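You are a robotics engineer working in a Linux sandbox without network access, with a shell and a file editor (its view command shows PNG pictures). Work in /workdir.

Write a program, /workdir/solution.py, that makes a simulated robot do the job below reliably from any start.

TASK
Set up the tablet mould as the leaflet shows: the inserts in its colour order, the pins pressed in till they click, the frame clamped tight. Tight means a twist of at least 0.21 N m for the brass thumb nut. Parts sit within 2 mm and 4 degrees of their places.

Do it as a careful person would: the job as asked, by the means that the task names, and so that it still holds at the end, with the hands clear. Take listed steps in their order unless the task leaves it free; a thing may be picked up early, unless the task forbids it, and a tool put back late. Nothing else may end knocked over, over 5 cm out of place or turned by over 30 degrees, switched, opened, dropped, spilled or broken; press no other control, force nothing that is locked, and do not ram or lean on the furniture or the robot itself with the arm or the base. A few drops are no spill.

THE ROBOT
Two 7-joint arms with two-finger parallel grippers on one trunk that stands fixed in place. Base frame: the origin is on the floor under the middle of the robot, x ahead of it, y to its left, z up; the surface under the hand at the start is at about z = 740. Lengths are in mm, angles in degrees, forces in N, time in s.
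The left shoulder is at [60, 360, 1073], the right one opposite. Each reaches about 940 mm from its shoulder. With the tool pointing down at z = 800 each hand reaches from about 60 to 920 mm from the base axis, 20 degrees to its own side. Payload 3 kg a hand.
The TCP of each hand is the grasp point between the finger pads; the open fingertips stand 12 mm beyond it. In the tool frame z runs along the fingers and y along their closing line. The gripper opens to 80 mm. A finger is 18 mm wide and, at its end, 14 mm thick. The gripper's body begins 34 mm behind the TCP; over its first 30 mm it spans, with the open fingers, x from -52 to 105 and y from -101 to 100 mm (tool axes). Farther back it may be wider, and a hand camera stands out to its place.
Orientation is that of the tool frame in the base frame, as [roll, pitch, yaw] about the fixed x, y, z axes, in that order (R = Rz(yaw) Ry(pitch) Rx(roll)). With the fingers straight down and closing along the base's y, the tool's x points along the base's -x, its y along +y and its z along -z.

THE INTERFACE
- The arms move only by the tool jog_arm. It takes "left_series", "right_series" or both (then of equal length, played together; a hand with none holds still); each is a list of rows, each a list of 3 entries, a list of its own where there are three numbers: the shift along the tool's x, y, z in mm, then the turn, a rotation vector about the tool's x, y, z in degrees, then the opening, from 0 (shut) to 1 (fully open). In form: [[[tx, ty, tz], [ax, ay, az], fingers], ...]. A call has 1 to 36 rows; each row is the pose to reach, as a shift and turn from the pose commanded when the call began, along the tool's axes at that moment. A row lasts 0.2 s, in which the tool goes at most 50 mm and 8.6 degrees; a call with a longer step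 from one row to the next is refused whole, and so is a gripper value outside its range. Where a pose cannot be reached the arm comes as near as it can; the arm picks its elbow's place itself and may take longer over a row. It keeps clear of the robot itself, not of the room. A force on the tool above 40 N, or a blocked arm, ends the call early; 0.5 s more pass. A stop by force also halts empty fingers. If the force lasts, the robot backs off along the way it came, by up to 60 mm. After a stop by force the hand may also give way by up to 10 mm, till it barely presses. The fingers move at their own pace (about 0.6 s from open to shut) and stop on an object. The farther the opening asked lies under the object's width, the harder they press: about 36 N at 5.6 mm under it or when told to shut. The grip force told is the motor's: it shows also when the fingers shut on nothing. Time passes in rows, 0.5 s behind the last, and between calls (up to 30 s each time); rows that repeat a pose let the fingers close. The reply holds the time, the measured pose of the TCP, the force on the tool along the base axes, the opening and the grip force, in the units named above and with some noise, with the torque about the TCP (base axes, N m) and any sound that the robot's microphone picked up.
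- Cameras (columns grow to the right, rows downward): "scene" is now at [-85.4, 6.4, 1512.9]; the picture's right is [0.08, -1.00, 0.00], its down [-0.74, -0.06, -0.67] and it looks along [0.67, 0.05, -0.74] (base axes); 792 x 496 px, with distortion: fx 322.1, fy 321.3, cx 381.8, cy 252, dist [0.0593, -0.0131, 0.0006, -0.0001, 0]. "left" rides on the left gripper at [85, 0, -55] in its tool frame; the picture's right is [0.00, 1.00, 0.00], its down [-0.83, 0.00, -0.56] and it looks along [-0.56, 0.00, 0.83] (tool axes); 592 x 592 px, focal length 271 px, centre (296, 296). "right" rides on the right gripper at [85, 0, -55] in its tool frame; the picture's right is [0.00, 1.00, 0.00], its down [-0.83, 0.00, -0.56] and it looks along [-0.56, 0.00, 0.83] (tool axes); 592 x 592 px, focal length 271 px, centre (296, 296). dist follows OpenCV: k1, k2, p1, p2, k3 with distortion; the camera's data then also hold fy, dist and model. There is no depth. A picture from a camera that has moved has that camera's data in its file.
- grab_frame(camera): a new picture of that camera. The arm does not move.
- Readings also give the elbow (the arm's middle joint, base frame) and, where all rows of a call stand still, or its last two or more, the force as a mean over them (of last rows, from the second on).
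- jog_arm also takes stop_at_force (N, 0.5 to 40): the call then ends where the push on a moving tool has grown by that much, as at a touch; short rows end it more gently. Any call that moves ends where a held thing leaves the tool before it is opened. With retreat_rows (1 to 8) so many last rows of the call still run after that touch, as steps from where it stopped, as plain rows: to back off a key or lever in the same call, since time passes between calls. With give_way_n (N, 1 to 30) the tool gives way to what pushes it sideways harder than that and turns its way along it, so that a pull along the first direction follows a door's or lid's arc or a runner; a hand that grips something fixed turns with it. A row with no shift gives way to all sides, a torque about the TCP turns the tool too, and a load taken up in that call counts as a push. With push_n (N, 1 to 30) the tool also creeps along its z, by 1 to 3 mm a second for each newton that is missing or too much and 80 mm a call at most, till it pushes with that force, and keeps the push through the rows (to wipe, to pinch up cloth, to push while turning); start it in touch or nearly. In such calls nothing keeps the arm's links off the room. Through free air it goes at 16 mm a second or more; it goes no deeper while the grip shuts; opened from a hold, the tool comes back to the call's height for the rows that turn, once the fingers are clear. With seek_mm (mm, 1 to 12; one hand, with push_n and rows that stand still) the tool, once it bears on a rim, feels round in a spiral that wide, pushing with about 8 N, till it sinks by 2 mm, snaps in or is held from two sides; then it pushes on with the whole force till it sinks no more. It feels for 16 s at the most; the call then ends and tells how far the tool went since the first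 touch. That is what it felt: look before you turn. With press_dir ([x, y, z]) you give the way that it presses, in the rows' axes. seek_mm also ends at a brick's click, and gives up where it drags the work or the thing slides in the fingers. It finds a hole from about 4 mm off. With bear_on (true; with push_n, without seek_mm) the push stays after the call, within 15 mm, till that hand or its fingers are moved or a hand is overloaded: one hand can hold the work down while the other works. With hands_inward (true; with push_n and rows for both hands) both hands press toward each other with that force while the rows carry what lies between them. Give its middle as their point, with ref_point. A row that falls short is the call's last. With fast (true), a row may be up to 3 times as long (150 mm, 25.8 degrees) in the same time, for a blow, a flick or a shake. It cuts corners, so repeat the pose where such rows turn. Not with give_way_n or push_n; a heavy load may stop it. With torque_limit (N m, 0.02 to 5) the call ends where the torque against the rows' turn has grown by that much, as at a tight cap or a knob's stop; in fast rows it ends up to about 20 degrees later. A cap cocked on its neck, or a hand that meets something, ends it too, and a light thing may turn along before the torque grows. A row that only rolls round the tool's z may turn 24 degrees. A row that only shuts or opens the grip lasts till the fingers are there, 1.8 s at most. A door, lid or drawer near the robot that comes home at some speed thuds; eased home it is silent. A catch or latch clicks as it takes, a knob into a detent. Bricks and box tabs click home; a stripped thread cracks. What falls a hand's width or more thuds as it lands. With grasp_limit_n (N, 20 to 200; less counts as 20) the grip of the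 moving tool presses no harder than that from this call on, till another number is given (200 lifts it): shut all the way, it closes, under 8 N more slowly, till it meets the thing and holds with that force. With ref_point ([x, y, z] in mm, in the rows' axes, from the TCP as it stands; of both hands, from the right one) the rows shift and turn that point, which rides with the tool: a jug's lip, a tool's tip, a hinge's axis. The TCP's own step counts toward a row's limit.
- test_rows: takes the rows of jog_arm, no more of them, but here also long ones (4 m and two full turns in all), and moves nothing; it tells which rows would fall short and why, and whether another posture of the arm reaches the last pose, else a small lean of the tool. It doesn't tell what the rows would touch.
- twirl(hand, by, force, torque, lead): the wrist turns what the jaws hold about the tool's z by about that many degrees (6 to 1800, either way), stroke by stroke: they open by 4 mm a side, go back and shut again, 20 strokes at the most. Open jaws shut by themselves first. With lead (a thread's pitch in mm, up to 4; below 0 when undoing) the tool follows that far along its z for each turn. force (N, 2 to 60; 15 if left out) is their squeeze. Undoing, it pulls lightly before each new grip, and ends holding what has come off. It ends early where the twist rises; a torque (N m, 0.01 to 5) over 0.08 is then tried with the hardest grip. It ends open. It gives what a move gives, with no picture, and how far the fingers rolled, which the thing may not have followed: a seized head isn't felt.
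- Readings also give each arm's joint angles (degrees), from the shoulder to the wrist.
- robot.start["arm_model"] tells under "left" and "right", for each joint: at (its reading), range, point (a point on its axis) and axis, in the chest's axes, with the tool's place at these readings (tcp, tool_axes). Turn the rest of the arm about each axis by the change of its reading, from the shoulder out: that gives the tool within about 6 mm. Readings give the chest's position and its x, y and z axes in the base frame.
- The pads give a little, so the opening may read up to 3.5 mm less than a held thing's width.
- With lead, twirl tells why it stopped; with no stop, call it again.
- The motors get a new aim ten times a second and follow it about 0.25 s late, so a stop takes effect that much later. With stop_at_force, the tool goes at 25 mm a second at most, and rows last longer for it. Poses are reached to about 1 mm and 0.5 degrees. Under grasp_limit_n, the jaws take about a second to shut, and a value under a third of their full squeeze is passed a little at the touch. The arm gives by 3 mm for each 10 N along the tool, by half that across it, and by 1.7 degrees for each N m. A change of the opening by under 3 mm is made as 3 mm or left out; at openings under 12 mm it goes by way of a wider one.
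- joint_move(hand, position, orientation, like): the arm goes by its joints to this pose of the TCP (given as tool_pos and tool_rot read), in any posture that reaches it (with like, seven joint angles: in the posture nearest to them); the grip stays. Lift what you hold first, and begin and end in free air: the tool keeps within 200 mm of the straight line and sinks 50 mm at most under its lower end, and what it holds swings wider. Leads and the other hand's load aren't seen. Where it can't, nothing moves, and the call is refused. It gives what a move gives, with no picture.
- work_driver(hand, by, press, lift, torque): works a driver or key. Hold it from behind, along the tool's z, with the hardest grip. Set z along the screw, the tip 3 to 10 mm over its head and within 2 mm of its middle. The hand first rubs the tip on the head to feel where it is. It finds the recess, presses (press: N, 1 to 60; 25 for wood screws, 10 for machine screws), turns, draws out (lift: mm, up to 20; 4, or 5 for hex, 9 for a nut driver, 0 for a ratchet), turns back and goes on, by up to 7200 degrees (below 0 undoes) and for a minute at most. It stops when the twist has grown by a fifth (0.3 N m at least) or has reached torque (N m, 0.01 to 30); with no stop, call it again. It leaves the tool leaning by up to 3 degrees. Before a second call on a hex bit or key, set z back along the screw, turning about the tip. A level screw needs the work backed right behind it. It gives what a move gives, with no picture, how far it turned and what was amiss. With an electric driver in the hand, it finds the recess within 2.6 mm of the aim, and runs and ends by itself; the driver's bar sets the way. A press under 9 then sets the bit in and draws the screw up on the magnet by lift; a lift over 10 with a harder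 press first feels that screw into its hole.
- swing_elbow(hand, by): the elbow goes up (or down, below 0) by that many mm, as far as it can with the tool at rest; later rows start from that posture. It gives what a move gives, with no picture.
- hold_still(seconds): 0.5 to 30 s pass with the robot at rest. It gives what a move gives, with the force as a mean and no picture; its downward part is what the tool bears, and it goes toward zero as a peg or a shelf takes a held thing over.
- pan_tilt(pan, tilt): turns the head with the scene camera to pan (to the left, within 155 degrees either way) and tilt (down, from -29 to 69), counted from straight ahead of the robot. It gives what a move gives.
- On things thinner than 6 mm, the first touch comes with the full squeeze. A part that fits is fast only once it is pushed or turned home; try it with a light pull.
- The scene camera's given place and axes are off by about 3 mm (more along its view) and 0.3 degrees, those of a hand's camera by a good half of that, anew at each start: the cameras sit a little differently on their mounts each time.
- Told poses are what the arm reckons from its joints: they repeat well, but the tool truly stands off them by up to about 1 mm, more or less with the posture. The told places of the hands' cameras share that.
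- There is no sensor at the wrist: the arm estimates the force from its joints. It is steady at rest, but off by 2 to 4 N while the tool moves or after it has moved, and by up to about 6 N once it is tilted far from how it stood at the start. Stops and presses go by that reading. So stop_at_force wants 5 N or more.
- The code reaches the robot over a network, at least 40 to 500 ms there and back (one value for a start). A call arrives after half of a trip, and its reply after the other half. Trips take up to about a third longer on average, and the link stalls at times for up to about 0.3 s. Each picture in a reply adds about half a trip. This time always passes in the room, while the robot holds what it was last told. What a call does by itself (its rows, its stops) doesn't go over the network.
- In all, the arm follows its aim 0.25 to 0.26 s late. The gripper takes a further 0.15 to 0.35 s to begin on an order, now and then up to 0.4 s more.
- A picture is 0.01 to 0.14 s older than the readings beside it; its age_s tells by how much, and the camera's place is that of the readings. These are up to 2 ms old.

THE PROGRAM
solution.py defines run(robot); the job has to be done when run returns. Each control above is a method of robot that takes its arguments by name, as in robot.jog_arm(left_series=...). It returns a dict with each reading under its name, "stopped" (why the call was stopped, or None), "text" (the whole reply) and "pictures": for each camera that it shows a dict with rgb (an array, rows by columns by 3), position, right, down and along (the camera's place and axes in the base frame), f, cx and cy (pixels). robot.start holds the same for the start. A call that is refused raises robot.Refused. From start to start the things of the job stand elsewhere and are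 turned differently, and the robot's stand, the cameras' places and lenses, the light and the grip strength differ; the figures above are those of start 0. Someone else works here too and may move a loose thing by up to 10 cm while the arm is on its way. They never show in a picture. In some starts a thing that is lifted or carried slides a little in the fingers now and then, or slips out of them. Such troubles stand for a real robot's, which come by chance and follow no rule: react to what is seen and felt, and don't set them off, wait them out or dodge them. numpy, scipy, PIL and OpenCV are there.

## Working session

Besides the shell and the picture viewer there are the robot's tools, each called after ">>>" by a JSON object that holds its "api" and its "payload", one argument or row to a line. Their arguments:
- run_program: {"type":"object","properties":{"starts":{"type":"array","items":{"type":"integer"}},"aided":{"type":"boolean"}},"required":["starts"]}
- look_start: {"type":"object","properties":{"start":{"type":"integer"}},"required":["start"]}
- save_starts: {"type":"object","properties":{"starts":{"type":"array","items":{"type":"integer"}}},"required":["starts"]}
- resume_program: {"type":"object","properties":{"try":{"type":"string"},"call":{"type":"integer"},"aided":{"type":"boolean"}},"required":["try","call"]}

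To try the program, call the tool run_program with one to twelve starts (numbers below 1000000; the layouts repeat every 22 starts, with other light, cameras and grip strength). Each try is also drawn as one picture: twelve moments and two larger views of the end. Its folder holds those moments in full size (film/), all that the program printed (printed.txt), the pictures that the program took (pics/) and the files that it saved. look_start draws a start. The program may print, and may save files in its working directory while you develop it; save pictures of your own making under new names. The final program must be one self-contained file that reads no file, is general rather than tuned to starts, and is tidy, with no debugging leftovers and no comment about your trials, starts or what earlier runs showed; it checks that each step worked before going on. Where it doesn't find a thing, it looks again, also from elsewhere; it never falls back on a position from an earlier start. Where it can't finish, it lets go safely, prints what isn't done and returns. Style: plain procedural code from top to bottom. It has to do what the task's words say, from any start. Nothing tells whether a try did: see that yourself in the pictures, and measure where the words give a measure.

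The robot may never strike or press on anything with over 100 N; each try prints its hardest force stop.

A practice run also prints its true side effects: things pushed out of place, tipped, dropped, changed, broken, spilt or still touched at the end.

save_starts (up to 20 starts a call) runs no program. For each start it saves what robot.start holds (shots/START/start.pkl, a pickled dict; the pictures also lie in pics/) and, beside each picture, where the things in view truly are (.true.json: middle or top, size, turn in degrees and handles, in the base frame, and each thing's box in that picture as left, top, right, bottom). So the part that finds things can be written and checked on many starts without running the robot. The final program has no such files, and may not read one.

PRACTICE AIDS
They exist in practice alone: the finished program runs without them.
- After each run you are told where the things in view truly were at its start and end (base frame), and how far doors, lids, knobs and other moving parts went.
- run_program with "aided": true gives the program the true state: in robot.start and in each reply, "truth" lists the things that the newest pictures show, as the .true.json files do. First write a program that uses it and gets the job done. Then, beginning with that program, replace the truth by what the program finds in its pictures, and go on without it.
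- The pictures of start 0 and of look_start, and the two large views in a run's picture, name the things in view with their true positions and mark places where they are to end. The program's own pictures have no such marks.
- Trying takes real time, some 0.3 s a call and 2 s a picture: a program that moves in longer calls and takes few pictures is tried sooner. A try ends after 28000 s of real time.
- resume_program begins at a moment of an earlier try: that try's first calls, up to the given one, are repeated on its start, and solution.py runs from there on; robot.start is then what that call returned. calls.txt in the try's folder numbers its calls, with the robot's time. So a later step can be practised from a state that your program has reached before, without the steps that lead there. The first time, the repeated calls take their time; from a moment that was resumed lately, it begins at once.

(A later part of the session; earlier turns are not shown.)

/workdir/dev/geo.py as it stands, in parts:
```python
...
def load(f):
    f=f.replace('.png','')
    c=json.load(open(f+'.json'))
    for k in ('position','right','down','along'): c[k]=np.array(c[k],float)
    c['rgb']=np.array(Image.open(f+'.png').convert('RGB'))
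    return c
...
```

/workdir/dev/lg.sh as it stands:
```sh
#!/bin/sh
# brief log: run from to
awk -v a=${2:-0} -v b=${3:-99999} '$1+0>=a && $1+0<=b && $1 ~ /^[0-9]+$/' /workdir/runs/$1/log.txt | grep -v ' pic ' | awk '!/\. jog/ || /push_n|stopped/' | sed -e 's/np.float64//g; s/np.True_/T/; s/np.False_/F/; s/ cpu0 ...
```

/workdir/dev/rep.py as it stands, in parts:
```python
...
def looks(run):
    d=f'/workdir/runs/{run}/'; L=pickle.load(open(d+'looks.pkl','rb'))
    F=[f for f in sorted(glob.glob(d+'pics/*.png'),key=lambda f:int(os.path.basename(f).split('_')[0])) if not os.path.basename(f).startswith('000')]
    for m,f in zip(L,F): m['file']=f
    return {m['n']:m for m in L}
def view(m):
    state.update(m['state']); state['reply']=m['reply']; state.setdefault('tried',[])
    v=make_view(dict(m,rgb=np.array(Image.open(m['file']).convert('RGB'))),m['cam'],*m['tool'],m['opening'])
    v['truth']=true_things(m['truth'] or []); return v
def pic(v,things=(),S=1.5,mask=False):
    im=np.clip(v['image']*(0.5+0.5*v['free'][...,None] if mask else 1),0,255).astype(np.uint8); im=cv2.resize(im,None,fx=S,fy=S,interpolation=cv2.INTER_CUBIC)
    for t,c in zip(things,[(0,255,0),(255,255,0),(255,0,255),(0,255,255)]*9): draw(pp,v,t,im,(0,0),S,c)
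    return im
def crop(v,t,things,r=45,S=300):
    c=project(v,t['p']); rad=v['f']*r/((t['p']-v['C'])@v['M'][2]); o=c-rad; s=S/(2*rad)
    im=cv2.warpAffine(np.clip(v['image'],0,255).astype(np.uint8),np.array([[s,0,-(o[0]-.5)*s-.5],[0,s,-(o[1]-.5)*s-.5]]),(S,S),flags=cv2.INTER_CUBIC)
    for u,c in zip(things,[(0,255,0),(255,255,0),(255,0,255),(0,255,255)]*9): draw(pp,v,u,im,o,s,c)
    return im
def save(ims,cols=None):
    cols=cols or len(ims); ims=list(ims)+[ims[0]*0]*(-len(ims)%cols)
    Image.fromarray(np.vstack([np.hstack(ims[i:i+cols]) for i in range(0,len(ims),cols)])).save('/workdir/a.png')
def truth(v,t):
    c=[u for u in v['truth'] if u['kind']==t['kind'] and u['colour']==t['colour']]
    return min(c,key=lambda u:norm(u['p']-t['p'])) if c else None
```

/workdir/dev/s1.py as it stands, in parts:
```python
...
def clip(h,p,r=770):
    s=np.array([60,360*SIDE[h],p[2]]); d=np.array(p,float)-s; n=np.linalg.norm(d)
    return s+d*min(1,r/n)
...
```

>>> {"api": "run_program", "payload": {
  "starts": [0,1,13,19],
  "aided": true
}}

```text
start 0: the program ran to its end; ended at 751 s after 427 calls; force stops 0; side effects: none; picture: runs/018_start0/film.png
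truly, at the start (base frame, mm): aluminium mould carrier middle [674.0, 8.0, 767.0], turned -90.0 degrees; arched mould insert middle [687.0, 247.0, 749.0], turned 22.0 degrees; pointed mould insert middle [536.0, 347.0, 749.0], turned 179.0 degrees; oval mould insert middle [593.0, 233.0, 749.0], turned -86.0 degrees; oblong mould insert middle [740.0, 347.0, 749.0], turned -116.0 degrees; clamp frame middle [565.0, -5.0, 745.0], turned -90.0 degrees; core pin middle [488.0, 34.0, 746.0], turned 17.0 degrees; core pin middle [836.0, -213.0, 746.0], turned 60.0 degrees; core pin middle [685.0, -368.0, 746.0], turned -90.0 degrees; core pin middle [509.0, -49.0, 751.0], turned -161.0 degrees; brass thumb nut middle [755.0, -269.0, 748.0], turned 48.0 degrees; brass thumb nut middle [780.0, -98.0, 748.0], turned 117.0 degrees; pin block middle [570.0, -285.0, 750.0], turned -90.0 degrees; wax macaron middle [580.0, -445.0, 750.0], turned -90.0 degrees; tablet mould leaflet middle [929.0, 45.0, 873.0], turned -84.0 degrees; wax heart middle [681.0, -450.0, 749.0], turned -78.0 degrees
truly, at the end (base frame, mm): aluminium mould carrier middle [672.0, 8.0, 767.0], turned -89.0 degrees; arched mould insert middle [671.0, 110.0, 763.0], turned -90.0 degrees; pointed mould insert middle [672.0, 42.0, 763.0], turned -90.0 degrees; oval mould insert middle [673.0, -25.0, 763.0], turned -89.0 degrees; oblong mould insert middle [673.0, -94.0, 763.0], turned -90.0 degrees; clamp frame middle [672.0, 8.0, 777.0], turned -89.0 degrees; core pin middle [692.0, -94.0, 772.0], turned 142.0 degrees; core pin middle [691.0, -26.0, 772.0], turned -42.0 degrees; core pin middle [689.0, 110.0, 772.0], turned -48.0 degrees; core pin middle [690.0, 42.0, 772.0], turned -71.0 degrees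; brass thumb nut middle [670.0, 159.0, 794.0], turned 124.0 degrees; brass thumb nut middle [780.0, -30.0, 748.0], turned -145.0 degrees; pink gift box right front ear middle [554.0, -568.0, 741.0], turned to -0.0 degrees (shut 90.0, open 0.0); wax macaron middle [580.0, -445.0, 750.0], turned -90.0 degrees; pink gift box right side middle [554.0, -648.0, 741.0], turned to 0.0 degrees (shut 90.0, open 0.0); pink gift box inner wall middle [650.0, -524.0, 741.0], turned to 0.0 degrees (shut 90.0, open 0.0)
truly, parts that move: pink gift box right front ear turns from 90 (shut) to 0 (open) degrees: -0 at the start, -0 to -0 on the way, -0 at the end; pink gift box right side turns from 90 (shut) to 0 (open) degrees: 0 at the start, 0 to 0 on the way, 0 at the end; pink gift box inner wall turns from 90 (shut) to 0 (open) degrees: 0 at the start, 0 to 0 on the way, 0 at the end
Trouble: the right hand was stopped: stopped in row 4 (right hand): the held thing left the tool; the commanded pose is now the measured one
Trouble: there is no way to take the brass nut
Trouble: the brass nut is not to be seen
Trouble: there is no way to take the brass nut
Trouble: the brass nut is not to be seen
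Not done: the nuts
t 750.8 calls 427 pics 110

start 1: the program ran to its end; ended at 809 s after 398 calls; force stops 0; side effects: gang block was pushed out of place; picture: runs/018_start1/film.png
truly, at the start (base frame, mm): aluminium mould carrier middle [589.0, 56.0, 767.0], turned -91.0 degrees; arched mould insert middle [499.0, 313.0, 749.0], turned 178.0 degrees; pointed mould insert middle [451.0, 464.0, 749.0], turned 159.0 degrees; oval mould insert middle [577.0, 357.0, 749.0], turned 165.0 degrees; oblong mould insert middle [693.0, 334.0, 749.0], turned -178.0 degrees; clamp frame middle [462.0, 54.0, 745.0], turned -91.0 degrees; core pin middle [473.0, -142.0, 746.0], turned -90.0 degrees; core pin middle [677.0, -98.0, 746.0], turned 92.0 degrees; core pin middle [695.0, -171.0, 746.0], turned -91.0 degrees; core pin middle [572.0, -276.0, 746.0], turned -126.0 degrees; brass thumb nut middle [560.0, -201.0, 748.0], turned 19.0 degrees; brass thumb nut middle [693.0, -266.0, 748.0], turned -74.0 degrees; pin block middle [470.0, -235.0, 750.0], turned -90.0 degrees; wax macaron middle [480.0, -395.0, 750.0], turned -90.0 degrees; wax heart middle [581.0, -400.0, 749.0], turned -78.0 degrees; pink gift box inner wall middle [550.0, -474.0, 741.0], turned to 0.0 degrees (shut 90.0, open 0.0)
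truly, at the end (base frame, mm): aluminium mould carrier middle [589.0, 57.0, 767.0], turned -91.0 degrees; arched mould insert middle [592.0, 159.0, 763.0], turned -91.0 degrees; pointed mould insert middle [590.0, 91.0, 763.0], turned -91.0 degrees; oval mould insert middle [589.0, 24.0, 763.0], turned -92.0 degrees; oblong mould insert middle [587.0, -44.0, 763.0], turned -92.0 degrees; clamp frame middle [462.0, 54.0, 745.0], turned -91.0 degrees; core pin middle [605.0, -45.0, 772.0], turned 58.0 degrees; core pin middle [677.0, -98.0, 746.0], turned 92.0 degrees; core pin middle [608.0, 91.0, 772.0], turned -74.0 degrees; core pin middle [610.0, 159.0, 772.0], turned -62.0 degrees; brass thumb nut middle [560.0, -201.0, 748.0], turned 19.0 degrees; brass thumb nut middle [693.0, -266.0, 748.0], turned -74.0 degrees; pink gift box right front ear middle [454.0, -518.0, 741.0], turned to -0.0 degrees (shut 90.0, open 0.0); pink gift box right side middle [454.0, -598.0, 741.0], turned to 0.0 degrees (shut 90.0, open 0.0); wax macaron middle [480.0, -395.0, 750.0], turned -90.0 degrees; pink gift box wall top middle [550.0, -497.0, 741.0], turned to -0.0 degrees (shut 90.0, open 0.0)
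truly, parts that move: pink gift box inner wall turns from 90 (shut) to 0 (open) degrees: 0 at the start, 0 to 0 on the way, 0 at the end; pink gift box right front ear turns from 90 (shut) to 0 (open) degrees: -0 at the start, -0 to -0 on the way, -0 at the end; pink gift box right side turns from 90 (shut) to 0 (open) degrees: 0 at the start, 0 to 0 on the way, 0 at the end; pink gift box wall top turns from 90 (shut) to 0 (open) degrees: -0 at the start, -0 to -0 on the way, -0 at the end
Trouble: the fingers missed the pink insert
Trouble: the pink insert does not reach its place as it is held
Trouble: there is no way to take the red pin
Trouble: there is no way to take the red pin
Trouble: there is no way to take the red pin
Trouble: there is no way to take the red pin
Trouble: there is no way to take the red pin
Trouble: there is no way to take the red pin
Not done: the pins, the frame, the nuts
t 808.3 calls 398 pics 111

start 13: the program ran to its end; ended at 346 s after 213 calls; force stops 0; side effects: none; picture: runs/018_start13/film.png
truly, at the start (base frame, mm): aluminium mould carrier middle [809.0, 148.0, 767.0], turned -90.0 degrees; arched mould insert middle [774.0, 378.0, 749.0], turned -156.0 degrees; pointed mould insert middle [661.0, 485.0, 749.0], turned 126.0 degrees; oval mould insert middle [638.0, 377.0, 749.0], turned 22.0 degrees; oblong mould insert middle [771.0, 476.0, 749.0], turned -92.0 degrees; clamp frame middle [689.0, 141.0, 745.0], turned -90.0 degrees; core pin middle [732.0, -166.0, 746.0], turned -84.0 degrees; core pin middle [728.0, -244.0, 746.0], turned 124.0 degrees; core pin middle [608.0, 89.0, 746.0], turned 116.0 degrees; core pin middle [766.0, -91.0, 746.0], turned 158.0 degrees; brass thumb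 nut middle [902.0, -117.0, 748.0], turned -97.0 degrees; brass thumb nut middle [834.0, -168.0, 748.0], turned 160.0 degrees; pin block middle [670.0, -135.0, 750.0], turned -90.0 degrees; wax macaron middle [680.0, -295.0, 750.0], turned -90.0 degrees
truly, at the end (base frame, mm): aluminium mould carrier middle [809.0, 149.0, 767.0], turned -90.0 degrees; arched mould insert middle [771.0, 380.0, 749.0], turned -90.0 degrees; pointed mould insert middle [661.0, 485.0, 749.0], turned 126.0 degrees; oval mould insert middle [638.0, 377.0, 749.0], turned 22.0 degrees; oblong mould insert middle [771.0, 476.0, 749.0], turned -92.0 degrees; clamp frame middle [689.0, 141.0, 745.0], turned -90.0 degrees; core pin middle [732.0, -166.0, 746.0], turned -84.0 degrees; core pin middle [728.0, -244.0, 746.0], turned 124.0 degrees; core pin middle [608.0, 89.0, 746.0], turned 116.0 degrees; core pin middle [766.0, -91.0, 746.0], turned 158.0 degrees; brass thumb nut middle [902.0, -117.0, 748.0], turned -97.0 degrees; brass thumb nut middle [834.0, -168.0, 748.0], turned 160.0 degrees; pink gift box right side middle [654.0, -498.0, 741.0], turned to 0.0 degrees (shut 90.0, open 0.0); pink gift box right back ear middle [654.0, -576.0, 741.0], turned to 0.0 degrees (shut 90.0, open 0.0); pink gift box right front ear middle [654.0, -419.0, 741.0], turned to -0.0 degrees (shut 90.0, open 0.0); pink gift box right lid wing middle [664.0, -653.0, 741.0], turned to 0.0 degrees (shut 90.0, open 0.0)
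truly, parts that move: pink gift box right front ear turns from 90 (shut) to 0 (open) degrees: -0 at the start, -0 to -0 on the way, -0 at the end; pink gift box right side turns from 90 (shut) to 0 (open) degrees: 0 at the start, 0 to 0 on the way, 0 at the end; pink gift box right back ear turns from 90 (shut) to 0 (open) degrees: 0 at the start, 0 to 0 on the way, 0 at the end; pink gift box right lid wing turns from 90 (shut) to 0 (open) degrees: 0 at the start, 0 to 0 on the way, 0 at the end; pink gift box inner wall turns from 90 (shut) to 0 (open) degrees: 0 at the start, 0 to 0 on the way, 0 at the end
Trouble: the carrier is no longer where it was
Trouble: there is no way to take the pink insert
Trouble: the pink insert does not sit right
Trouble: something is in the way of the pink insert
Trouble: no useful grip on the pink insert was found
Not done: the inserts, the pins, the frame, the nuts
t 346.0 calls 213 pics 52

start 19: the program ran to its end; ended at 1160 s after 643 calls; force stops 2, the hardest at 40 N; side effects: none; picture: runs/018_start19/film.png
truly, at the start (base frame, mm): aluminium mould carrier middle [640.0, 95.0, 767.0], turned -90.0 degrees; arched mould insert middle [728.0, 355.0, 749.0], turned 132.0 degrees; pointed mould insert middle [494.0, 451.0, 749.0], turned -176.0 degrees; oval mould insert middle [595.0, 389.0, 749.0], turned 106.0 degrees; oblong mould insert middle [784.0, 454.0, 749.0], turned -110.0 degrees; clamp frame middle [526.0, 100.0, 745.0], turned -91.0 degrees; core pin middle [724.0, -182.0, 746.0], turned -93.0 degrees; core pin middle [728.0, 198.0, 746.0], turned 71.0 degrees; core pin middle [653.0, -134.0, 746.0], turned 88.0 degrees; core pin middle [597.0, -236.0, 746.0], turned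 -118.0 degrees; brass thumb nut middle [778.0, -105.0, 748.0], turned 116.0 degrees; brass thumb nut middle [746.0, 2.0, 748.0], turned 102.0 degrees; pin block middle [520.0, -185.0, 750.0], turned -90.0 degrees; wax macaron middle [530.0, -345.0, 750.0], turned -90.0 degrees; wax heart middle [631.0, -350.0, 749.0], turned -78.0 degrees; pink gift box inner wall middle [600.0, -424.0, 741.0], turned to 0.0 degrees (shut 90.0, open 0.0)
truly, at the end (base frame, mm): aluminium mould carrier middle [639.0, 95.0, 767.0], turned -90.0 degrees; arched mould insert middle [640.0, 196.0, 763.0], turned -90.0 degrees; pointed mould insert middle [639.0, 129.0, 763.0], turned -90.0 degrees; oval mould insert middle [640.0, 61.0, 763.0], turned -90.0 degrees; oblong mould insert middle [640.0, -7.0, 763.0], turned -90.0 degrees; clamp frame middle [526.0, 100.0, 745.0], turned -91.0 degrees; core pin middle [657.0, -7.0, 772.0], turned -98.0 degrees; core pin middle [713.0, -183.0, 746.0], turned 20.0 degrees; core pin middle [658.0, 61.0, 772.0], turned -108.0 degrees; core pin middle [657.0, 197.0, 772.0], turned -65.0 degrees; brass thumb nut middle [778.0, -105.0, 748.0], turned 116.0 degrees; brass thumb nut middle [746.0, 2.0, 748.0], turned 102.0 degrees; pink gift box right front ear middle [504.0, -468.0, 741.0], turned to -0.0 degrees (shut 90.0, open 0.0); pink gift box right side middle [504.0, -548.0, 741.0], turned to 0.0 degrees (shut 90.0, open 0.0); pink gift box right back ear middle [504.0, -626.0, 741.0], turned to 0.0 degrees (shut 90.0, open 0.0); wax macaron middle [530.0, -345.0, 750.0], turned -90.0 degrees
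truly, parts that move: pink gift box inner wall turns from 90 (shut) to 0 (open) degrees: 0 at the start, 0 to 0 on the way, 0 at the end; pink gift box right front ear turns from 90 (shut) to 0 (open) degrees: -0 at the start, -0 to -0 on the way, -0 at the end; pink gift box wall top turns from 90 (shut) to 0 (open) degrees: -0 at the start, -0 to -0 on the way, -0 at the end; pink gift box right side turns from 90 (shut) to 0 (open) degrees: 0 at the start, 0 to 0 on the way, 0 at the end; pink gift box right back ear turns from 90 (shut) to 0 (open) degrees: 0 at the start, 0 to 0 on the way, 0 at the end
Trouble: the left hand was stopped: stopped in row 5 (left hand): the held thing left the tool; the commanded pose is now the measured one
Trouble: the fingers missed the blue insert
Trouble: the pin does not find its hole
Trouble: the pin does not find its hole
Trouble: the right hand falls short
Trouble: the left hand was stopped: stopped in row 2 (left hand): the force on the tool passed its limit at 40 N (the readings are from after the stop); the commanded pose is now the measured one
Trouble: the right hand falls short
Trouble: the left hand was stopped: stopped in row 2 (left hand): the force on the tool passed its limit at 40 N (the readings are from after the stop); the commanded pose is now the measured one
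Trouble: the right hand falls short
Not done: the pins, the frame, the nuts
t 1159.4 calls 643 pics 157
```

```bash
cd /workdir; n=$(grep -n start_nut runs/018_start0/log.txt | head -1 | awk '{print $2}'); W=230 dev/lg.sh 018_start0 $n 400 | grep -v 'joints\|\. joi'; grep -A9 '= survey' runs/018_start0/log.txt | tail -24 | cut -c1-130
```

```text
 324 510.6 = inspect carrier[672.9 8.3 750.5] h0 s-0 m0.70 ERR[-1.1 0.3 -0.5] dy0.3 tilt0
 324 510.6 = locate (True, 'carrier[672.9 8.3 751. ] h0 s0 m0.70 ERR[-1.1 0.3 0. ] dy0.3 tilt0', '0.70')
 324 510.6 draw_near (0,)
 324 510.6 draw_near (1,)
 324 510.6 start_nut (0,)
 324 510.6 draw_near (0,)
 325 514.8 close_look ('right', 'nut[ 754.5 -268.8 748. ] h-1 s-0 m0.93 ERR[-0.5 0.2 -0. ]')
 329 521.5 = close_look nut[ 755.1 -268.7 747.9] h3 s0 m0.86 ERR[ 0.1 0.3 -0.1]
 330 521.5 = choose right [ 755.1 -268.7 755.9] cost 25.0 st (0, 0, 8) op 44 tilt 0 yaw 48 RELAY
 330 521.5 take 
 338 533.1 lay_down 
 344 545.1 close_look ('left', 'nut[ 560. -100. 748.] h30 s0 m0.00 ERR[-220. -2. 0.]')
 348 551.7 = locate (False, 'carrier[672.9 8.3 751. ] h0 s0 m0.70 ERR[-1.1 0.3 0. ] dy0.3 tilt0', '0.62')
 348 551.7 = close_look nut[ 560.2 -100. 747.9] h-3 s0 m0.82 ERR[ 0.2 -0. -0.1]
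 349 551.7 = choose left [ 560.2 -100. 755.9] cost 0.1 st (0, 0, 8) op 44 tilt 0 yaw -93 direct
 349 551.7 take 
 357 563.8 line_up 
 360 567.4 = measure_hold ('nut[673. 160.5 840. ] h1 s0 m0.95 ERR[-0. 0.5 1. ]', array([ 0.1, 0.1, 10.1]))
 360 567.4 = locate (True, 'carrier[673. 7.9 751. ] h0 s0 m0.77 ERR[-1. -0.1 0. ] dy0.1 tilt0', '0.74')
 362 568.8 = measure_hold ('nut[672.5 160.1 841.6] h15 s-0 m0.98 ERR[-0.5 0.1 0.6]', array([-0. , -0.1, 10.3]))
 362 568.8 = locate (True, 'carrier[672.7 7.9 751. ] h0 s0 m0.82 ERR[-1.3 -0.1 0. ] dy0.0 tilt0', '0.82')
 362 568.8 = line_up [672.7 160.3 807.3]
 364 576.2 . jog l 6 [671.1 160.3 808.4] y-75.3 t2.3 F [-1.6 1.4 1.4] w 26.0 {'push_n': 8, 'seek_mm': 3} {'went': [-1.5, 0.2, -0.1]}  6 (left hand): it sank and bears again, or is held from two sides
 365 641.1 . twi l 0 [669.5 159.7 806.6] y124.4 t2.1 F [1. 0.6 1. ] w 41.2 {'hand': 'left', 'by': 1440, 'lead': 1.25, 'torque': 0.32, 'force': 25} {'fingers rolled': 1060.0, 'strokes': 7} Tz -0.02
 366 642.2 start_nut (1,)
 366 642.2 draw_near (1,)
 367 649.8 close_look ('right', 'nut[779.5 -97.7 748. ] h5 s-0 m0.83 ERR[-0.5 0.3 -0. ]')
 371 656.8 = locate (True, 'carrier[671.9 8.8 751. ] h1 s0 m0.70 ERR[-0.1 0.8 0. ] dy-0.4 tilt0', '0.70')
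 371 656.8 = close_look nut[780.4 -97.7 748. ] h2 s0 m0.85 ERR[ 0.4 0.3 -0. ]
 372 656.8 = choose right [780.5 -97.7 757. ] cost 33.7 st (0, 0, 8) op 44 tilt 7 yaw -13 RELAY
 372 656.8 take 
 379 668.2 . jog r 4 [781.2 -98.7 827.1] y-12.9 t7.0 F [-0.2 -1.2 0. ] w 0.0  4 (right hand): the held thing left the tool
 379 668.2 !! take RuntimeError('the right hand was stopped:  4 (right hand): the held thing left the tool
 379 668.2 !! start_nut RuntimeError('the right hand was stopped:  4 (right hand): the held thing left the tool
 379 668.2 free_hands 
 382 671.5 survey ((40, -50, 12),)
 390 680.7 = survey {'left': array([ 3.4, -1.3, -2.7]), 'right': array([-0.6, 0.9, 1.2])}
 390 680.7 start_nut (1,)
 390 680.7 draw_near (1,)
 392 690.1 close_look ('right', 'nut[773.7 -32.5 748. ] h-3 s-0 m0.61 ERR[-6.3 -2.5 -0. ]')
 396 696.2 = locate (True, 'carrier[671.7 8.6 751. ] h1 s0 m0.72 ERR[-0.3 0.6 0. ] dy-0.4 tilt0', '0.72')
 396 696.2 = close_look nut[778.2 -31.5 747.9] h-7 s-0 m0.67 ERR[-1.8 -1.5 -0.1]
 396 696.2 = choose NONE
 396 696.2 clear_around 
 396 696.2 !! clear_around RuntimeError('there is no way to take the brass nut')
 396 696.2 !! start_nut RuntimeError('there is no way to take the brass nut')
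 396 696.2 free_hands 
 396 696.2 survey ((-10, 50, -12),)
 404  705.3  survey ((70, 20, 0),)
 405  712.0    . jog l 7 [ 500.8  440.1 1010.1] y-0.1 t14.8 F [0.1 0.2 0.2] w 80.0    
 406  713.7    . jog r 6 [ 501.4 -100.1 1010.5] y-0.2 t14.8 F [-0.9 -1.8 -0.8] w 80.0    
--
 412  718.1  = survey {'left': array([ 3.4, -1.3, -2.7]), 'right': array([-0.6,  0.9,  1.2])}
        carrier[670.9   8.5 750.5] h1 s-0 m0.75 ERR[-1.1  0.5 -0.5] dy-0.1 tilt0
        block[ 569.8 -284.9  749.9] h-0 s-0 m0.93 ERR[-0.2  0.1 -0.1] dy-0.1 tilt0
        nut[774.2 -29.8 748. ] h-7 s-0 m0.57 ERR[-5.8  0.2 -0. ] cpu4.8
 412  718.1  start_nut (1,)
 412  718.1    draw_near (1,)
 413  725.7    . jog l 10 [399.6 500.2 939.4] y-0.0 t0.2 F [ 1.5 -1.3  1.1] w 80.0    
 413  725.7    close_look ('right', 'nut[774.2 -29.8 748. ] h-7 s-0 m0.57 ERR[-5.8  0.2 -0. ]')
 414  729.2      . jog r 11 [773.1 -42.  861. ] y-22.1 t0.3 F [ 0.6 -1.6 -1.2] w 80.0    
 415  729.2      pic right
--
 425  742.1  = survey {'left': array([ 3.4, -1.3, -2.7]), 'right': array([-0.6,  0.9,  1.2])}
        carrier[670.6   8.8 750.8] h1 s0 m0.70 ERR[-1.4  0.8 -0.2] dy-0.1 tilt0
        block[ 569.6 -285.   749.9] h-0 s-0 m0.95 ERR[-0.4  0.  -0.1] dy-0.1 tilt0 cpu4.5
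 425  742.1  start_nut (1,)
 425  742.1    draw_near (1,)
 425  742.1    !! start_nut RuntimeError('the brass nut is not to be seen')
 425  742.1  free_hands 
 426  749.2  . jog l 10 [399.5 500.4 938.7] y-0.2 t0.3 F [ 1.9 -0.9 -0.2] w 80.0    
 427  750.8  . jog r 5 [ 400.3 -499.3  939.2] y0.1 t0.4 F [ 0.6 -1.5 -0.1] w 80.0    
```

```bash
cd /workdir; cat > /tmp/x.py <<'E'
exec(open('/workdir/dev/rep.py').read())
L=looks('018_start0'); ims=[]
for n in (394,396):
    v=view(L[n]); T=[t for t in L[n]['truth'] if 'nut' in t['name'] or 'mould leaflet' in t['name']]
    if n==394: print(T)
    t=truth(v,{'kind':'nut','colour':'brass','p':np.array([780,-30,748])})
    ims.append(pic(v,[],600/592)[:600,:600]); ims.append(crop(v,t,[],40,600))
H,T=pickle.load(open('/workdir/runs/018_start0/map.pkl','rb'))
m=cv2.resize(np.clip((H-740),0,255).astype(np.uint8)[::-1,::-1],(600,386),interpolation=cv2.INTER_NEAREST); m=np.pad(m,((0,214),(0,0)))
ims.append(np.dstack([m]*3))
print([ (y,300+4*int(np.argmax(H[:,(y+700)//4]>745))) for y in range(-200,300,40)])
save(ims,3)
E
python3 /tmp/x.py
```

```text
[{'name': 'brass thumb nut', 'centre': [670.0, 159.0, 794.0], 'size': [28.0, 27.0, 16.0], 'yaw': 124.0, 'tilt': 0, 'foot_top_z': [786.0, 802.0]}, {'name': 'brass thumb nut', 'centre': [780.0, -30.0, 748.0], 'size': [28.0, 27.0, 16.0], 'yaw': -145.0, 'tilt': 180, 'foot_top_z': [740.0, 756.0]}, {'name': 'tablet mould leaflet', 'centre': [929.0, 45.0, 873.0], 'size': [420.0, 193.0, 265.0], 'yaw': -84.0, 'tilt': 0, 'foot_top_z': [740.0, 1005.0]}]
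[(-200, 300), (-160, 848), (-120, 848), (-80, 676), (-40, 684), (0, 836), (40, 676), (80, 828), (120, 640), (160, 824), (200, 820), (240, 820), (280, 300)]
```

View /workdir/a.png

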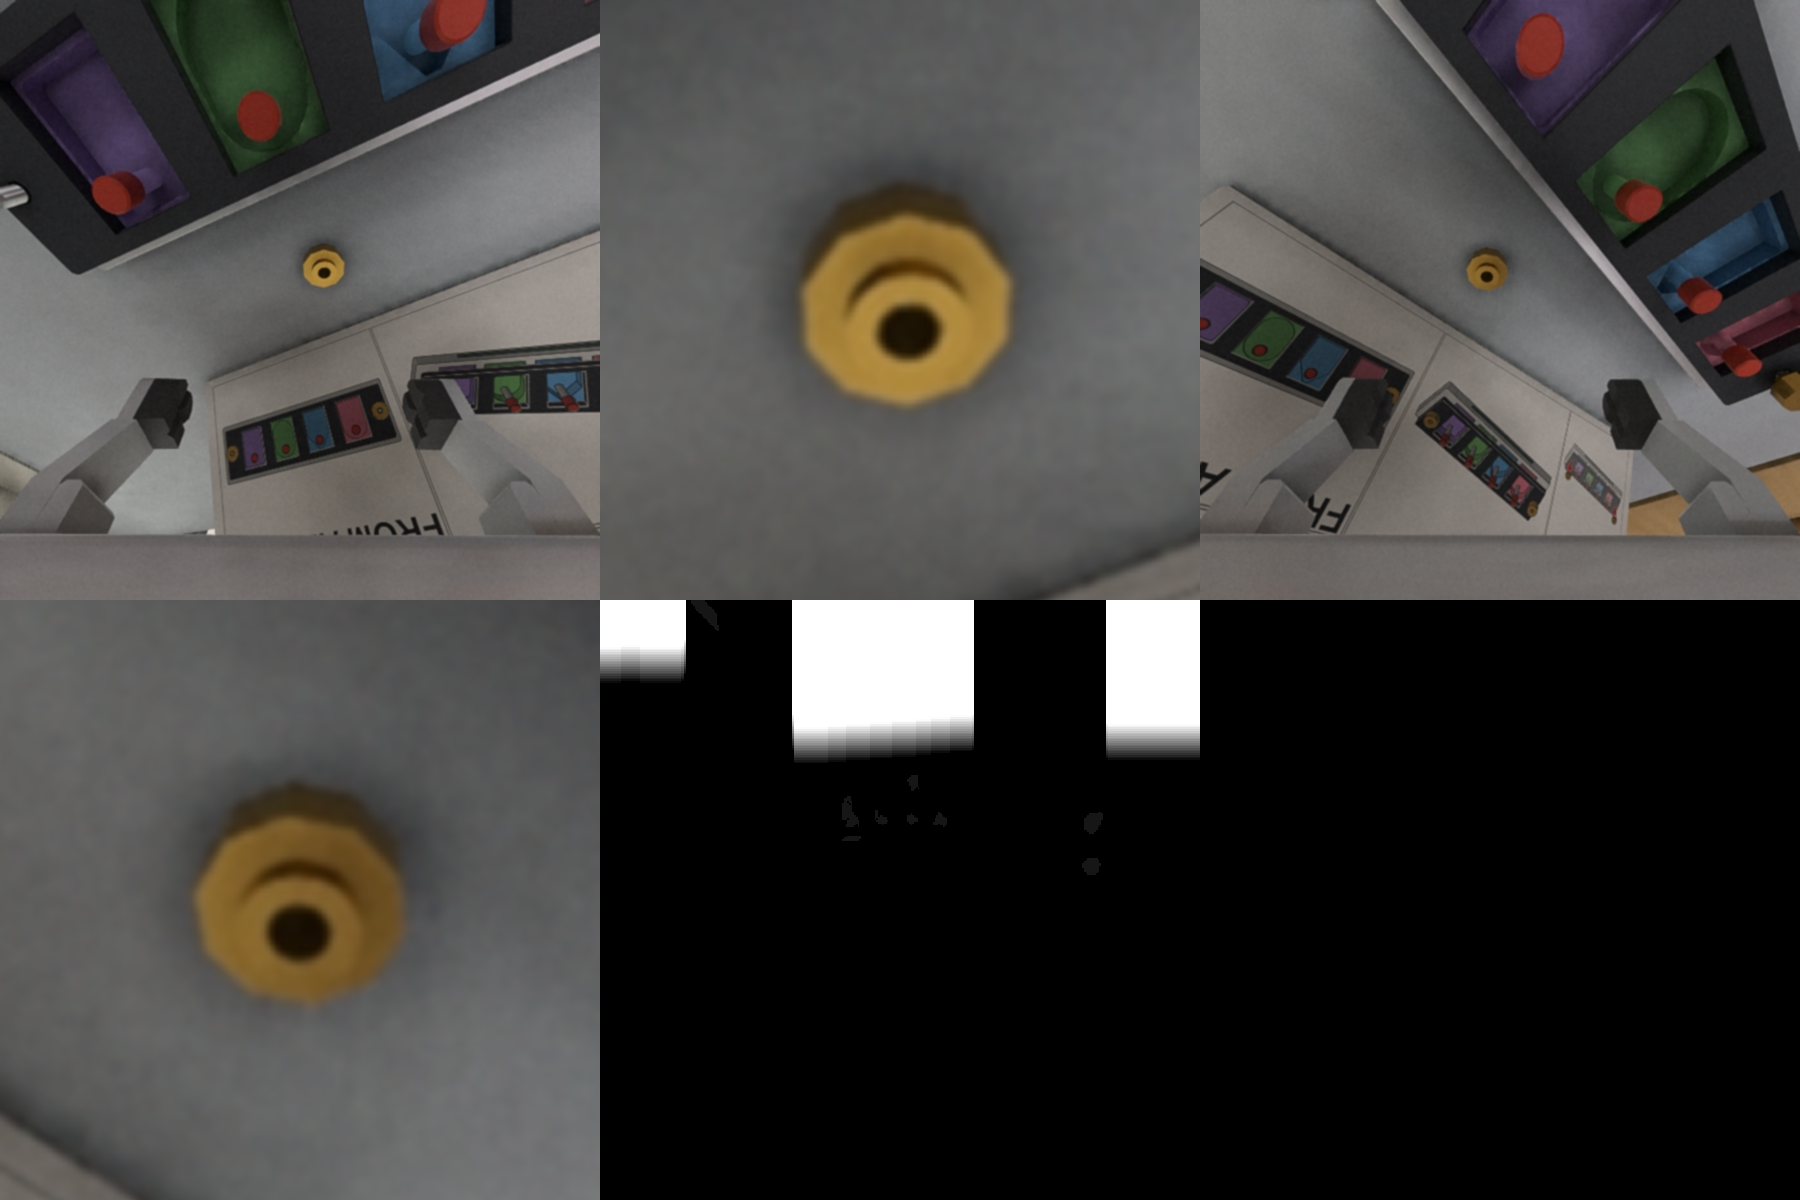

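```bash
cd /workdir; W=200 dev/lg.sh 018_start1 12 62 | grep -v 'hole_lead\|joints\|\. joi'; echo ...; grep -n 'choose\|close_look (' runs/018_start1/log.txt | tail -22 | cut -c1-150 | head -12
```

```text
 13 24.8 = read_order ('pink', 'blue', 'green', 'purple')
 13 24.8 set_insert (0, 'pink')
 13 24.8 close_look ('left', 'insert[498.4 312.3 749. ] h88 s-0 m0.96 ERR[-0.6 -0.7 0. ] dy-0.3 tilt0')
 17 31.6 = close_look insert[498.8 312.7 749.1] h-92 s-0 m0.94 ERR[-0.2 -0.3 0.1] dy-0.2 tilt0
 18 31.6 = choose left [498.8 312.8 761.1] cost 2.9 st (0, 0, 9) op 68 tilt 7 yaw -92 direct
 18 31.6 take 
 25 45.0 !! take RuntimeError('the fingers missed the pink insert')
 25 45.0 !! set_insert RuntimeError('the fingers missed the pink insert')
 25 45.0 free_hands 
 28 49.5 survey ((40, -50, 12),)
 36 62.2 = survey {'left': array([ 0.4, 0.9, -1.8]), 'right': array([-2.1, -0.6, 1.5])}
 36 62.2 set_insert (0, 'pink')
 39 77.9 close_look ('left', 'insert[471.9 322.3 749.1] h99 s-0 m0.95 ERR[-1.1 0.3 0.1] dy0.2 tilt0')
 43 83.7 = close_look insert[472.6 322. 748.8] h-81 s-0 m0.94 ERR[-0.4 0. -0.2] dy0.3 tilt0
 44 83.7 = choose left [472.6 322. 759.8] cost 1.0 st (0, 0, 9) op 68 tilt 0 yaw -81 direct
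 44 83.7 take 
 53 101.8 line_up 
 56 106.8 = measure_hold ('insert[590. 159.5 812. ] h-1 s-1 m0.99 ERR[-0. 1.5 1. ] dy-0.0 tilt1', array([-0.1, 0.2, 9.7]))
 56 106.8 = locate (True, 'carrier[589.4 57.5 751. ] h-1 s0 m0.84 ERR[0.4 1.5 0. ] dy-0.1 tilt0', '0.71')
 56 106.8 !! line_up RuntimeError('the pink insert does not reach its place as it is held')
 56 106.8 !! set_insert RuntimeError('the pink insert does not reach its place as it is held')
 56 106.8 free_hands 
 58 110.2 lay_down 
 61 117.7 . jog l 9 [469.1 319.6 759.8] y-90.1 t0.8 F [ 0.3 0.7 -0.1] w 43.6 {'stop_at_force': 7}  9 (left hand): the force on the tool changed by as much as was asked
...
273: 161  300.9    close_look ('left', 'insert[692.6 333.7 749. ] h92 s-0 m0.89 ERR[-0.4 -0.3 -0. ] dy-0.2 tilt0')
280: 166  308.0    = choose left [693.5 333.5 759.8] cost 1.2 st (0, 0, 9) op 68 tilt 0 yaw -88 direct cpu0.0
321: 193  360.2    close_look ('right', 'pin[ 570.8 -276.7  746.5] h-129 s-2 m0.86 ERR[-1.2 -0.7  0.5] tilt84')
327: 198  366.5    = choose right [ 568.2 -282.4  753. ] cost 6.0 st (7, 0, 0) op 25 tilt 0 yaw 54 direct cpu0.1
375: 232  433.4    close_look ('right', 'pin[ 695.1 -170.9  745. ] h-27 s-7 m0.90 ERR[ 0.1  0.1 -1. ] tilt84')
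381: 237  440.4    = choose right [ 702.1 -174.5  753. ] cost 15.6 st (7, 0, 0) op 33 tilt 0 yaw -4 direct cpu0.5
429: 271  508.8    close_look ('right', 'pin[ 659.9 -107.8  761.7] h89 s-5 m0.65 ERR[-17.1  -9.8  15.7] tilt84')
436: 275  523.2    = choose NONE cpu2.7
460: 284  550.6    close_look ('left', 'pin[ 472.3 -142.9  746.2] h-26 s-7 m0.73 ERR[-0.7 -0.9  0.2] tilt84')
468: 289  556.7    = choose left [ 456.  -134.3  755. ] cost 50.2 st (-19, 0, 0) op 27 tilt 7 yaw -50 RELAY cpu2.7
484: 303  585.6    close_look ('left', 'pin[486.3 280.6 745.3] h-30 s-6 m0.00 ERR[-123.7  121.6  -26.7] tilt1')
491: 308  592.3    = choose left [490.8 277.2 753. ] cost 5.3 st (7, 0, 0) op 25 tilt 0 yaw -31 direct cpu0.0
```

View /workdir/runs/018_start1/film.png

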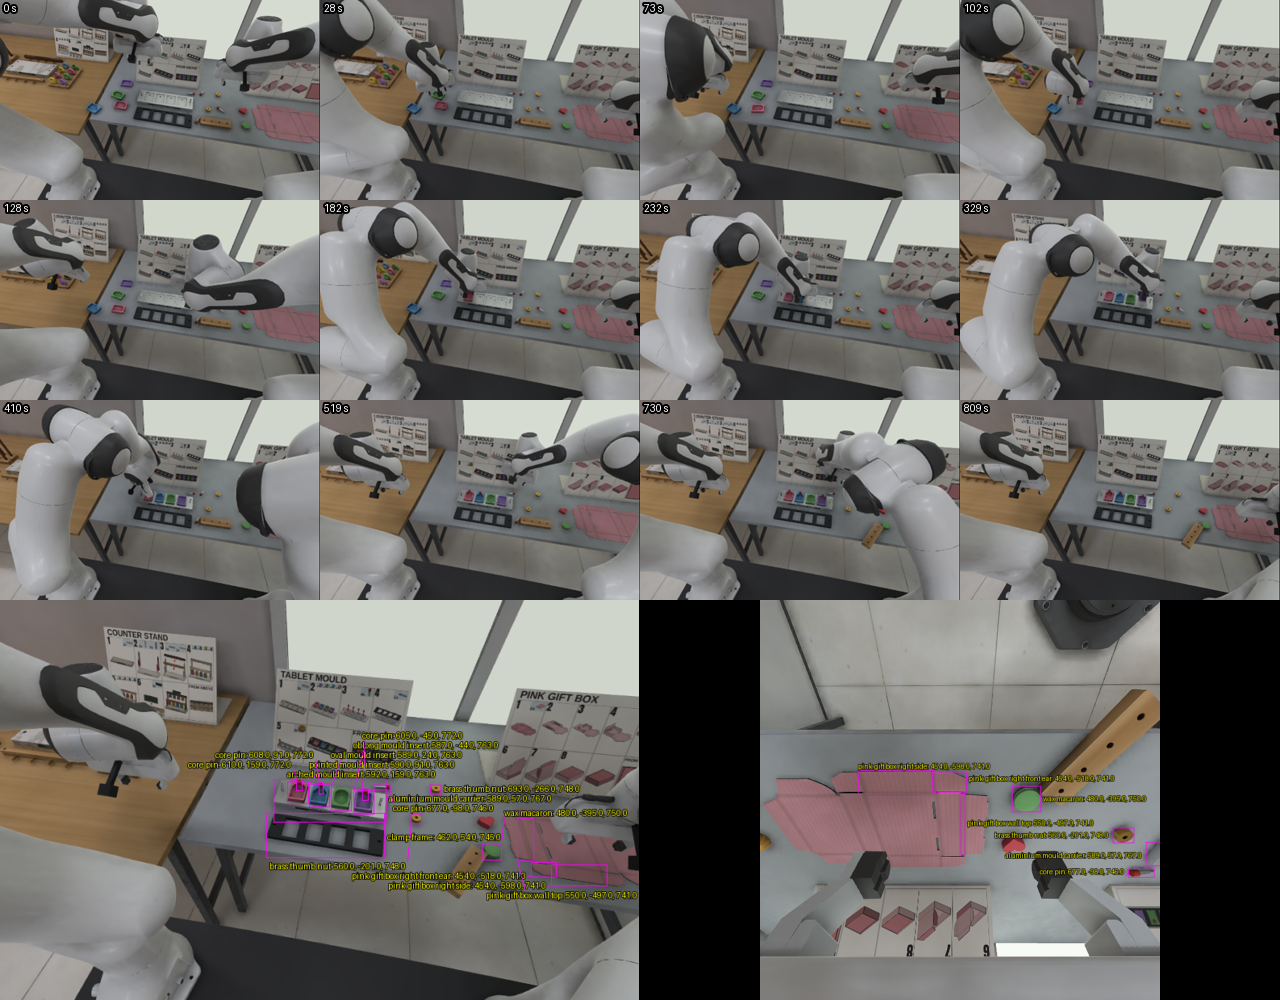

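```bash
cd /workdir; cat > /tmp/x.py <<'E'
exec(open('/workdir/dev/rep.py').read())
L=looks('018_start1'); last=None
for n,m in L.items():
    for t in m['truth'] or []:
        if t['name']=='pin block' and (t['centre'],t['yaw'])!=last: last=(t['centre'],t['yaw']); print(n,last)
E
python3 /tmp/x.py; awk '$1>=271 && $1<=303' runs/018_start1/log.txt | cut -c1-175 | sed 's/  */ /g' | grep -v ' pic '; awk '$1>=19 && $1<=25' runs/018_start1/log.txt | cut -c1-175 | sed 's/  */ /g'
```

```text
3 ([470.0, -235.0, 750.0], -90.0)
319 ([408.0, -318.0, 750.0], -32.0)
 271 508.8 joints [44.4, -48.0, -71.7, 155.8, -54.9, 59.1, 17.2] [0.9, -20.2, -25.4, 160.3, -13.7, 38.6, -12.6]
 271 508.8 . joi l 0 [400.1 499.4 939.7] y-0.3 t0.2 F [ 1.5 -0.6 1.1] w 79.6 {'hand': 'left', 'position': [400.2, 499.5, 939.3], 'orientation': [180, 0, 180], 'like': [15
 271 508.8 close_look ('right', 'pin[ 659.9 -107.8 761.7] h89 s-5 m0.65 ERR[-17.1 -9.8 15.7] tilt84')
 272 519.4 . jog r 12 [ 673.8 -112.7 860.6] y-23.5 t0.1 F [-1.9 -0.4 0.5] w 80.0 
 274 523.2 . jog r 11 [670.4 -98.1 859.9] y46.6 t0.1 F [-0.8 1.2 0.2] w 80.0 
 275 523.2 = locate (True, 'carrier[589.3 57.3 751. ] h-1 s0 m0.85 ERR[0.3 0.3 0. ] dy-0.2 tilt0', '0.79') cpu0.2
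 275 523.2 = close_look pin[679.3 -98.7 744.1] h90 s-8 m0.93 ERR[ 2.3 -0.7 -1.9] tilt84 cpu0.5
 275 523.2 = choose NONE cpu2.7
 275 523.2 clear_around 
 275 523.2 !! clear_around RuntimeError('there is no way to take the red pin')
 275 523.2 !! set_pin RuntimeError('there is no way to take the red pin')
 275 523.2 free_hands 
 275 523.2 survey ((40, -50, 12),)
 276 528.7 . jog l 5 [ 471.6 370.7 1009. ] y12.3 t14.9 F [ 0. -0.9 -0.8] w 79.6 
 277 531.0 . jog r 7 [ 469.5 -169.6 1009.2] y11.8 t15.1 F [ 0. -1.5 1.2] w 80.0 
 280 534.5 . jog r 7 [ 509. -419.9 1011.1] y11.9 t14.9 F [-1.8 1.1 1.7] w 80.0 
 281 537.0 . jog l 8 [ 488.5 79.4 1009.3] y11.5 t14.9 F [0.2 2.3 0.9] w 79.6 
 283 537.0 = survey {'left': array([ 0.4, 0.9, -1.8]), 'right': array([-2.1, -0.6, 1.5])}
 283 537.0 set_pin 
 284 550.6 . jog r 5 [ 400.2 -499.3 940.2] y-0.1 t0.3 F [-0.1 0.8 -1.3] w 80.0 
 284 550.6 close_look ('left', 'pin[ 472.3 -142.9 746.2] h-26 s-7 m0.73 ERR[-0.7 -0.9 0.2] tilt84')
 285 553.0 . jog l 7 [ 487.5 -141.2 860.6] y9.7 t0.4 F [-1.2 1.2 -2. ] w 79.6 
 287 556.7 . jog l 11 [ 479.5 -156.4 859.8] y-60.4 t0.4 F [ 0.7 -0.5 -0.4] w 79.6 
 288 556.7 = locate (True, 'frame[461.8 53.8 745. ] h-1 s0 m0.79 ERR[-0.2 -0.2 0. ] dy-0.1 tilt0', '0.79') cpu0.0
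 288 556.7 = locate (True, 'block[ 470.1 -235.1 750. ] h0 s0 m0.89 ERR[ 0.1 -0.1 0. ] dy0.0 tilt0', '0.90') cpu0.0
 288 556.7 = close_look pin[ 473. -142.6 745. ] h-26 s-6 m0.86 ERR[ 0. -0.6 -1. ] tilt84 cpu0.3
 289 556.7 = choose left [ 456. -134.3 755. ] cost 50.2 st (-19, 0, 0) op 27 tilt 7 yaw -50 RELAY cpu2.7
 289 556.7 take 
 290 562.5 . jog l 5 [ 454.8 -134.2 809.9] y-50.0 t7.1 F [-0.6 1.7 -1.1] w 27.2 
 292 564.7 . jog l 4 [ 457.1 -134.6 776.5] y-50.4 t6.5 F [-0.8 1.6 -1.9] w 27.2 
 293 566.0 . jog l 2 [ 457.5 -136.3 777. ] y-50.4 t7.2 F [-0.2 1.4 -1.3] w 27.2 
 294 567.3 . jog l 2 [ 456.4 -135.4 776.9] y-50.5 t7.2 F [ 0.4 1.2 -1.1] w 27.2 
 295 569.9 . jog l 8 [ 456.8 -135.3 755.5] y-50.5 t7.2 F [ 0.6 -0.8 0.6] w 27.2 {'stop_at_force': 10} 
 296 571.4 . jog l 1 [ 456.7 -135.3 755.5] y-50.5 t7.2 F [ 0.8 -0.4 0.6] w 13.6 
 297 573.0 . jog l 4 [ 456.2 -135.2 766.3] y-50.5 t7.2 F [ 0.9 -1.4 -0.6] w 13.6 
 298 574.7 . jog l 4 [ 456.6 -135.2 824.9] y-50.4 t7.2 F [ 0.2 1.6 -2.2] w 13.6 
 298 574.7 lay_down 
 300 579.4 . jog l 14 [469.2 289.9 781.5] y-29.9 t7.4 F [-0.3 -0.3 0.4] w 13.6 
 301 582.0 . jog l 9 [470.1 289.6 756.7] y-29.9 t6.7 F [-0.2 -0.5 -2.4] w 13.6 {'stop_at_force': 7} 
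 302 583.5 . jog l 1 [470.1 289.7 756.7] y-29.9 t6.7 F [-0.1 -0.4 -2.3] w 24.8 
 303 585.6 . jog l 6 [469.9 289.5 859.3] y-29.9 t6.7 F [-0.4 0.9 -0.1] w 24.8 
 303 585.6 close_look ('left', 'pin[486.3 280.6 745.3] h-30 s-6 m0.00 ERR[-123.7 121.6 -26.7] tilt1')
 19 35.6 . jog l 10 [499.3 313.8 816.6] y-92.6 t6.9 F [ 1.4 1.2 -1.1] w 68.0 
 20 35.6 pic left
 21 37.9 . jog l 4 [499.5 312.8 784.1] y-91.8 t7.1 F [ 1. 0.8 -1.1] w 68.0 
 22 39.2 . jog l 2 [498.2 312.5 782.7] y-92.4 t7.0 F [ 2. 0.7 -0.7] w 68.0 
 23 40.5 . jog l 2 [499.4 312.8 782.7] y-92.4 t7.0 F [ 1.6 0.4 -0.9] w 68.0 
 24 43.0 . jog l 8 [498. 312.7 760.6] y-92.4 t7.0 F [ 0. 1.4 -0.9] w 68.0 {'stop_at_force': 10} 
 25 45.0 . jog l 1 [498. 312.7 760.6] y-92.4 t7.0 F [ 0. 1.4 -1. ] w 8.0 
 25 45.0 !! take RuntimeError('the fingers missed the pink insert')
 25 45.0 !! set_insert RuntimeError('the fingers missed the pink insert')
 25 45.0 free_hands 
```

```bash
cd /workdir; cat > /tmp/x.py <<'E'
exec(open('/workdir/dev/rep.py').read())
L=looks('018_start1')
for n,m in L.items():
    if 280<n<330: print(n,m['cam'],[t['centre'] for t in m['truth'] if t['name']=='pin block'],m['reply']['right_joint angles'],m['reply']['right_elbow'],m['reply']['right_tool_pos'])
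E
python3 /tmp/x.py; awk '$1>=303 && $1<=322' runs/018_start1/log.txt | cut -c1-175 | sed 's/  */ /g' | grep -v ' pic '
```

```text
282 left [] [-30.1, -18.4, 22.4, 150.8, 21.9, 34.0, -36.6] [52.0, -319.0, 1397.1] [509.0, -419.8, 1011.2]
283 right [] [-30.1, -18.4, 22.4, 150.8, 21.9, 34.0, -36.6] [52.0, -319.0, 1397.1] [509.0, -419.8, 1011.2]
286 left [[470.0, -235.0, 750.0]] [-42.1, -19.7, 21.6, 160.3, 11.8, 38.6, -30.8] [55.0, -315.0, 1396.0] [400.1, -499.8, 940.0]
288 left [[470.0, -235.0, 750.0]] [-42.1, -19.7, 21.6, 160.3, 11.8, 38.6, -30.8] [55.0, -315.0, 1396.0] [400.1, -499.7, 940.1]
291 left [[470.0, -235.0, 750.0]] [-42.1, -19.7, 21.5, 160.3, 11.8, 38.6, -30.8] [55.0, -315.0, 1396.0] [400.0, -499.8, 940.0]
305 left [] [-42.0, -19.7, 21.5, 160.3, 11.8, 38.6, -30.8] [55.0, -315.0, 1396.0] [400.1, -499.7, 940.1]
307 left [] [-42.0, -19.7, 21.5, 160.3, 11.8, 38.6, -30.8] [55.0, -315.0, 1396.0] [400.1, -499.6, 940.1]
310 left [] [-42.0, -19.7, 21.5, 160.3, 11.8, 38.6, -30.8] [55.0, -315.0, 1396.0] [400.1, -499.7, 940.1]
319 left [[408.0, -318.0, 750.0]] [2.8, 8.1, 22.6, 140.2, 89.2, 47.4, -139.8] [177.8, -321.8, 1375.0] [475.3, -52.6, 927.1]
320 right [[408.0, -318.0, 750.0]] [2.8, 8.1, 22.6, 140.2, 89.2, 47.4, -139.8] [177.8, -321.8, 1375.0] [475.3, -52.6, 927.1]
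326 right [[408.0, -318.0, 750.0]] [4.3, 16.5, 28.4, 134.8, 94.6, 39.4, -143.7] [216.0, -309.1, 1355.0] [473.5, -1.0, 896.9]
327 left [[408.0, -318.0, 750.0]] [4.3, 16.5, 28.4, 134.8, 94.6, 39.4, -143.7] [216.0, -309.1, 1355.0] [473.5, -1.0, 896.9]
 303 585.6 . jog l 6 [469.9 289.5 859.3] y-29.9 t6.7 F [-0.4 0.9 -0.1] w 24.8 
 303 585.6 close_look ('left', 'pin[486.3 280.6 745.3] h-30 s-6 m0.00 ERR[-123.7 121.6 -26.7] tilt1')
 304 588.6 . jog l 10 [499.5 287.1 860.5] y29.7 t0.1 F [-1.9 -0.5 0.3] w 79.6 
 306 592.3 . jog l 11 [497.2 271.4 860.4] y-40.3 t0.2 F [ 1.7 -0.1 0. ] w 79.6 
 307 592.3 = locate (True, 'frame[461.6 53. 745. ] h-1 s0 m0.83 ERR[-0.4 -1. 0. ] dy-0.3 tilt0', '0.79') cpu0.0
 307 592.3 = close_look pin[484.9 280.8 744.9] h-31 s-5 m0.70 ERR[ 0.9 -0.2 -1.1] tilt84 cpu0.3
 308 592.3 = choose left [490.8 277.2 753. ] cost 5.3 st (7, 0, 0) op 25 tilt 0 yaw -31 direct cpu0.0
 308 592.3 take 
 309 595.4 . jog l 5 [491.6 277.4 808.4] y-31.5 t0.2 F [ 1. 0.6 -0.9] w 24.8 
 311 597.8 . jog l 4 [491.6 277.3 775.2] y-30.5 t0.4 F [-0.5 1. 1.7] w 24.8 
 312 599.0 . jog l 2 [491.7 277.3 775.3] y-30.5 t0.2 F [-0.2 1.2 0.9] w 24.8 
 313 601.6 . jog l 8 [491. 277.4 753.7] y-30.5 t0.2 F [ 0.4 1.4 -1.9] w 24.8 {'stop_at_force': 10} 
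 314 603.1 . jog l 1 [490.9 277.3 753.8] y-30.5 t0.2 F [ 0.1 1.7 -1.7] w 8.4 
 315 604.8 . jog l 4 [492.4 276.7 764.2] y-30.5 t0.2 F [ 0.7 0.9 -0.7] w 8.4 
 316 606.4 . jog l 4 [492.2 277.1 822.7] y-30.5 t0.2 F [-0.8 0.2 -0.3] w 8.4 
 316 606.4 hand_over 
 317 611.3 . jog l 20 [473.5 20.2 875.4] y90.2 t57.7 F [-0.1 2. -1.9] w 8.4 
 318 615.4 . jog r 16 [475.3 -52.6 927.1] y89.6 t57.5 F [-1.6 0. 0.7] w 36.0 
 320 615.4 = measure_hold ('pin[473.5 10.6 877.7] h91 s-63 m0.92 ERR[ 0.5 0.6 -0.3] tilt27', array([ 6.9, -0. , 7.1])) cpu0.3
 321 618.4 . jog r 3 [474.2 -21.9 911.4] y89.9 t56.8 F [-1.5 1.7 0. ] w 36.0 
 322 620.7 . jog r 7 [473.6 -1. 897. ] y90.0 t56.8 F [0.9 0.7 1.2] w 36.0 {'stop_at_force': 8} 
```

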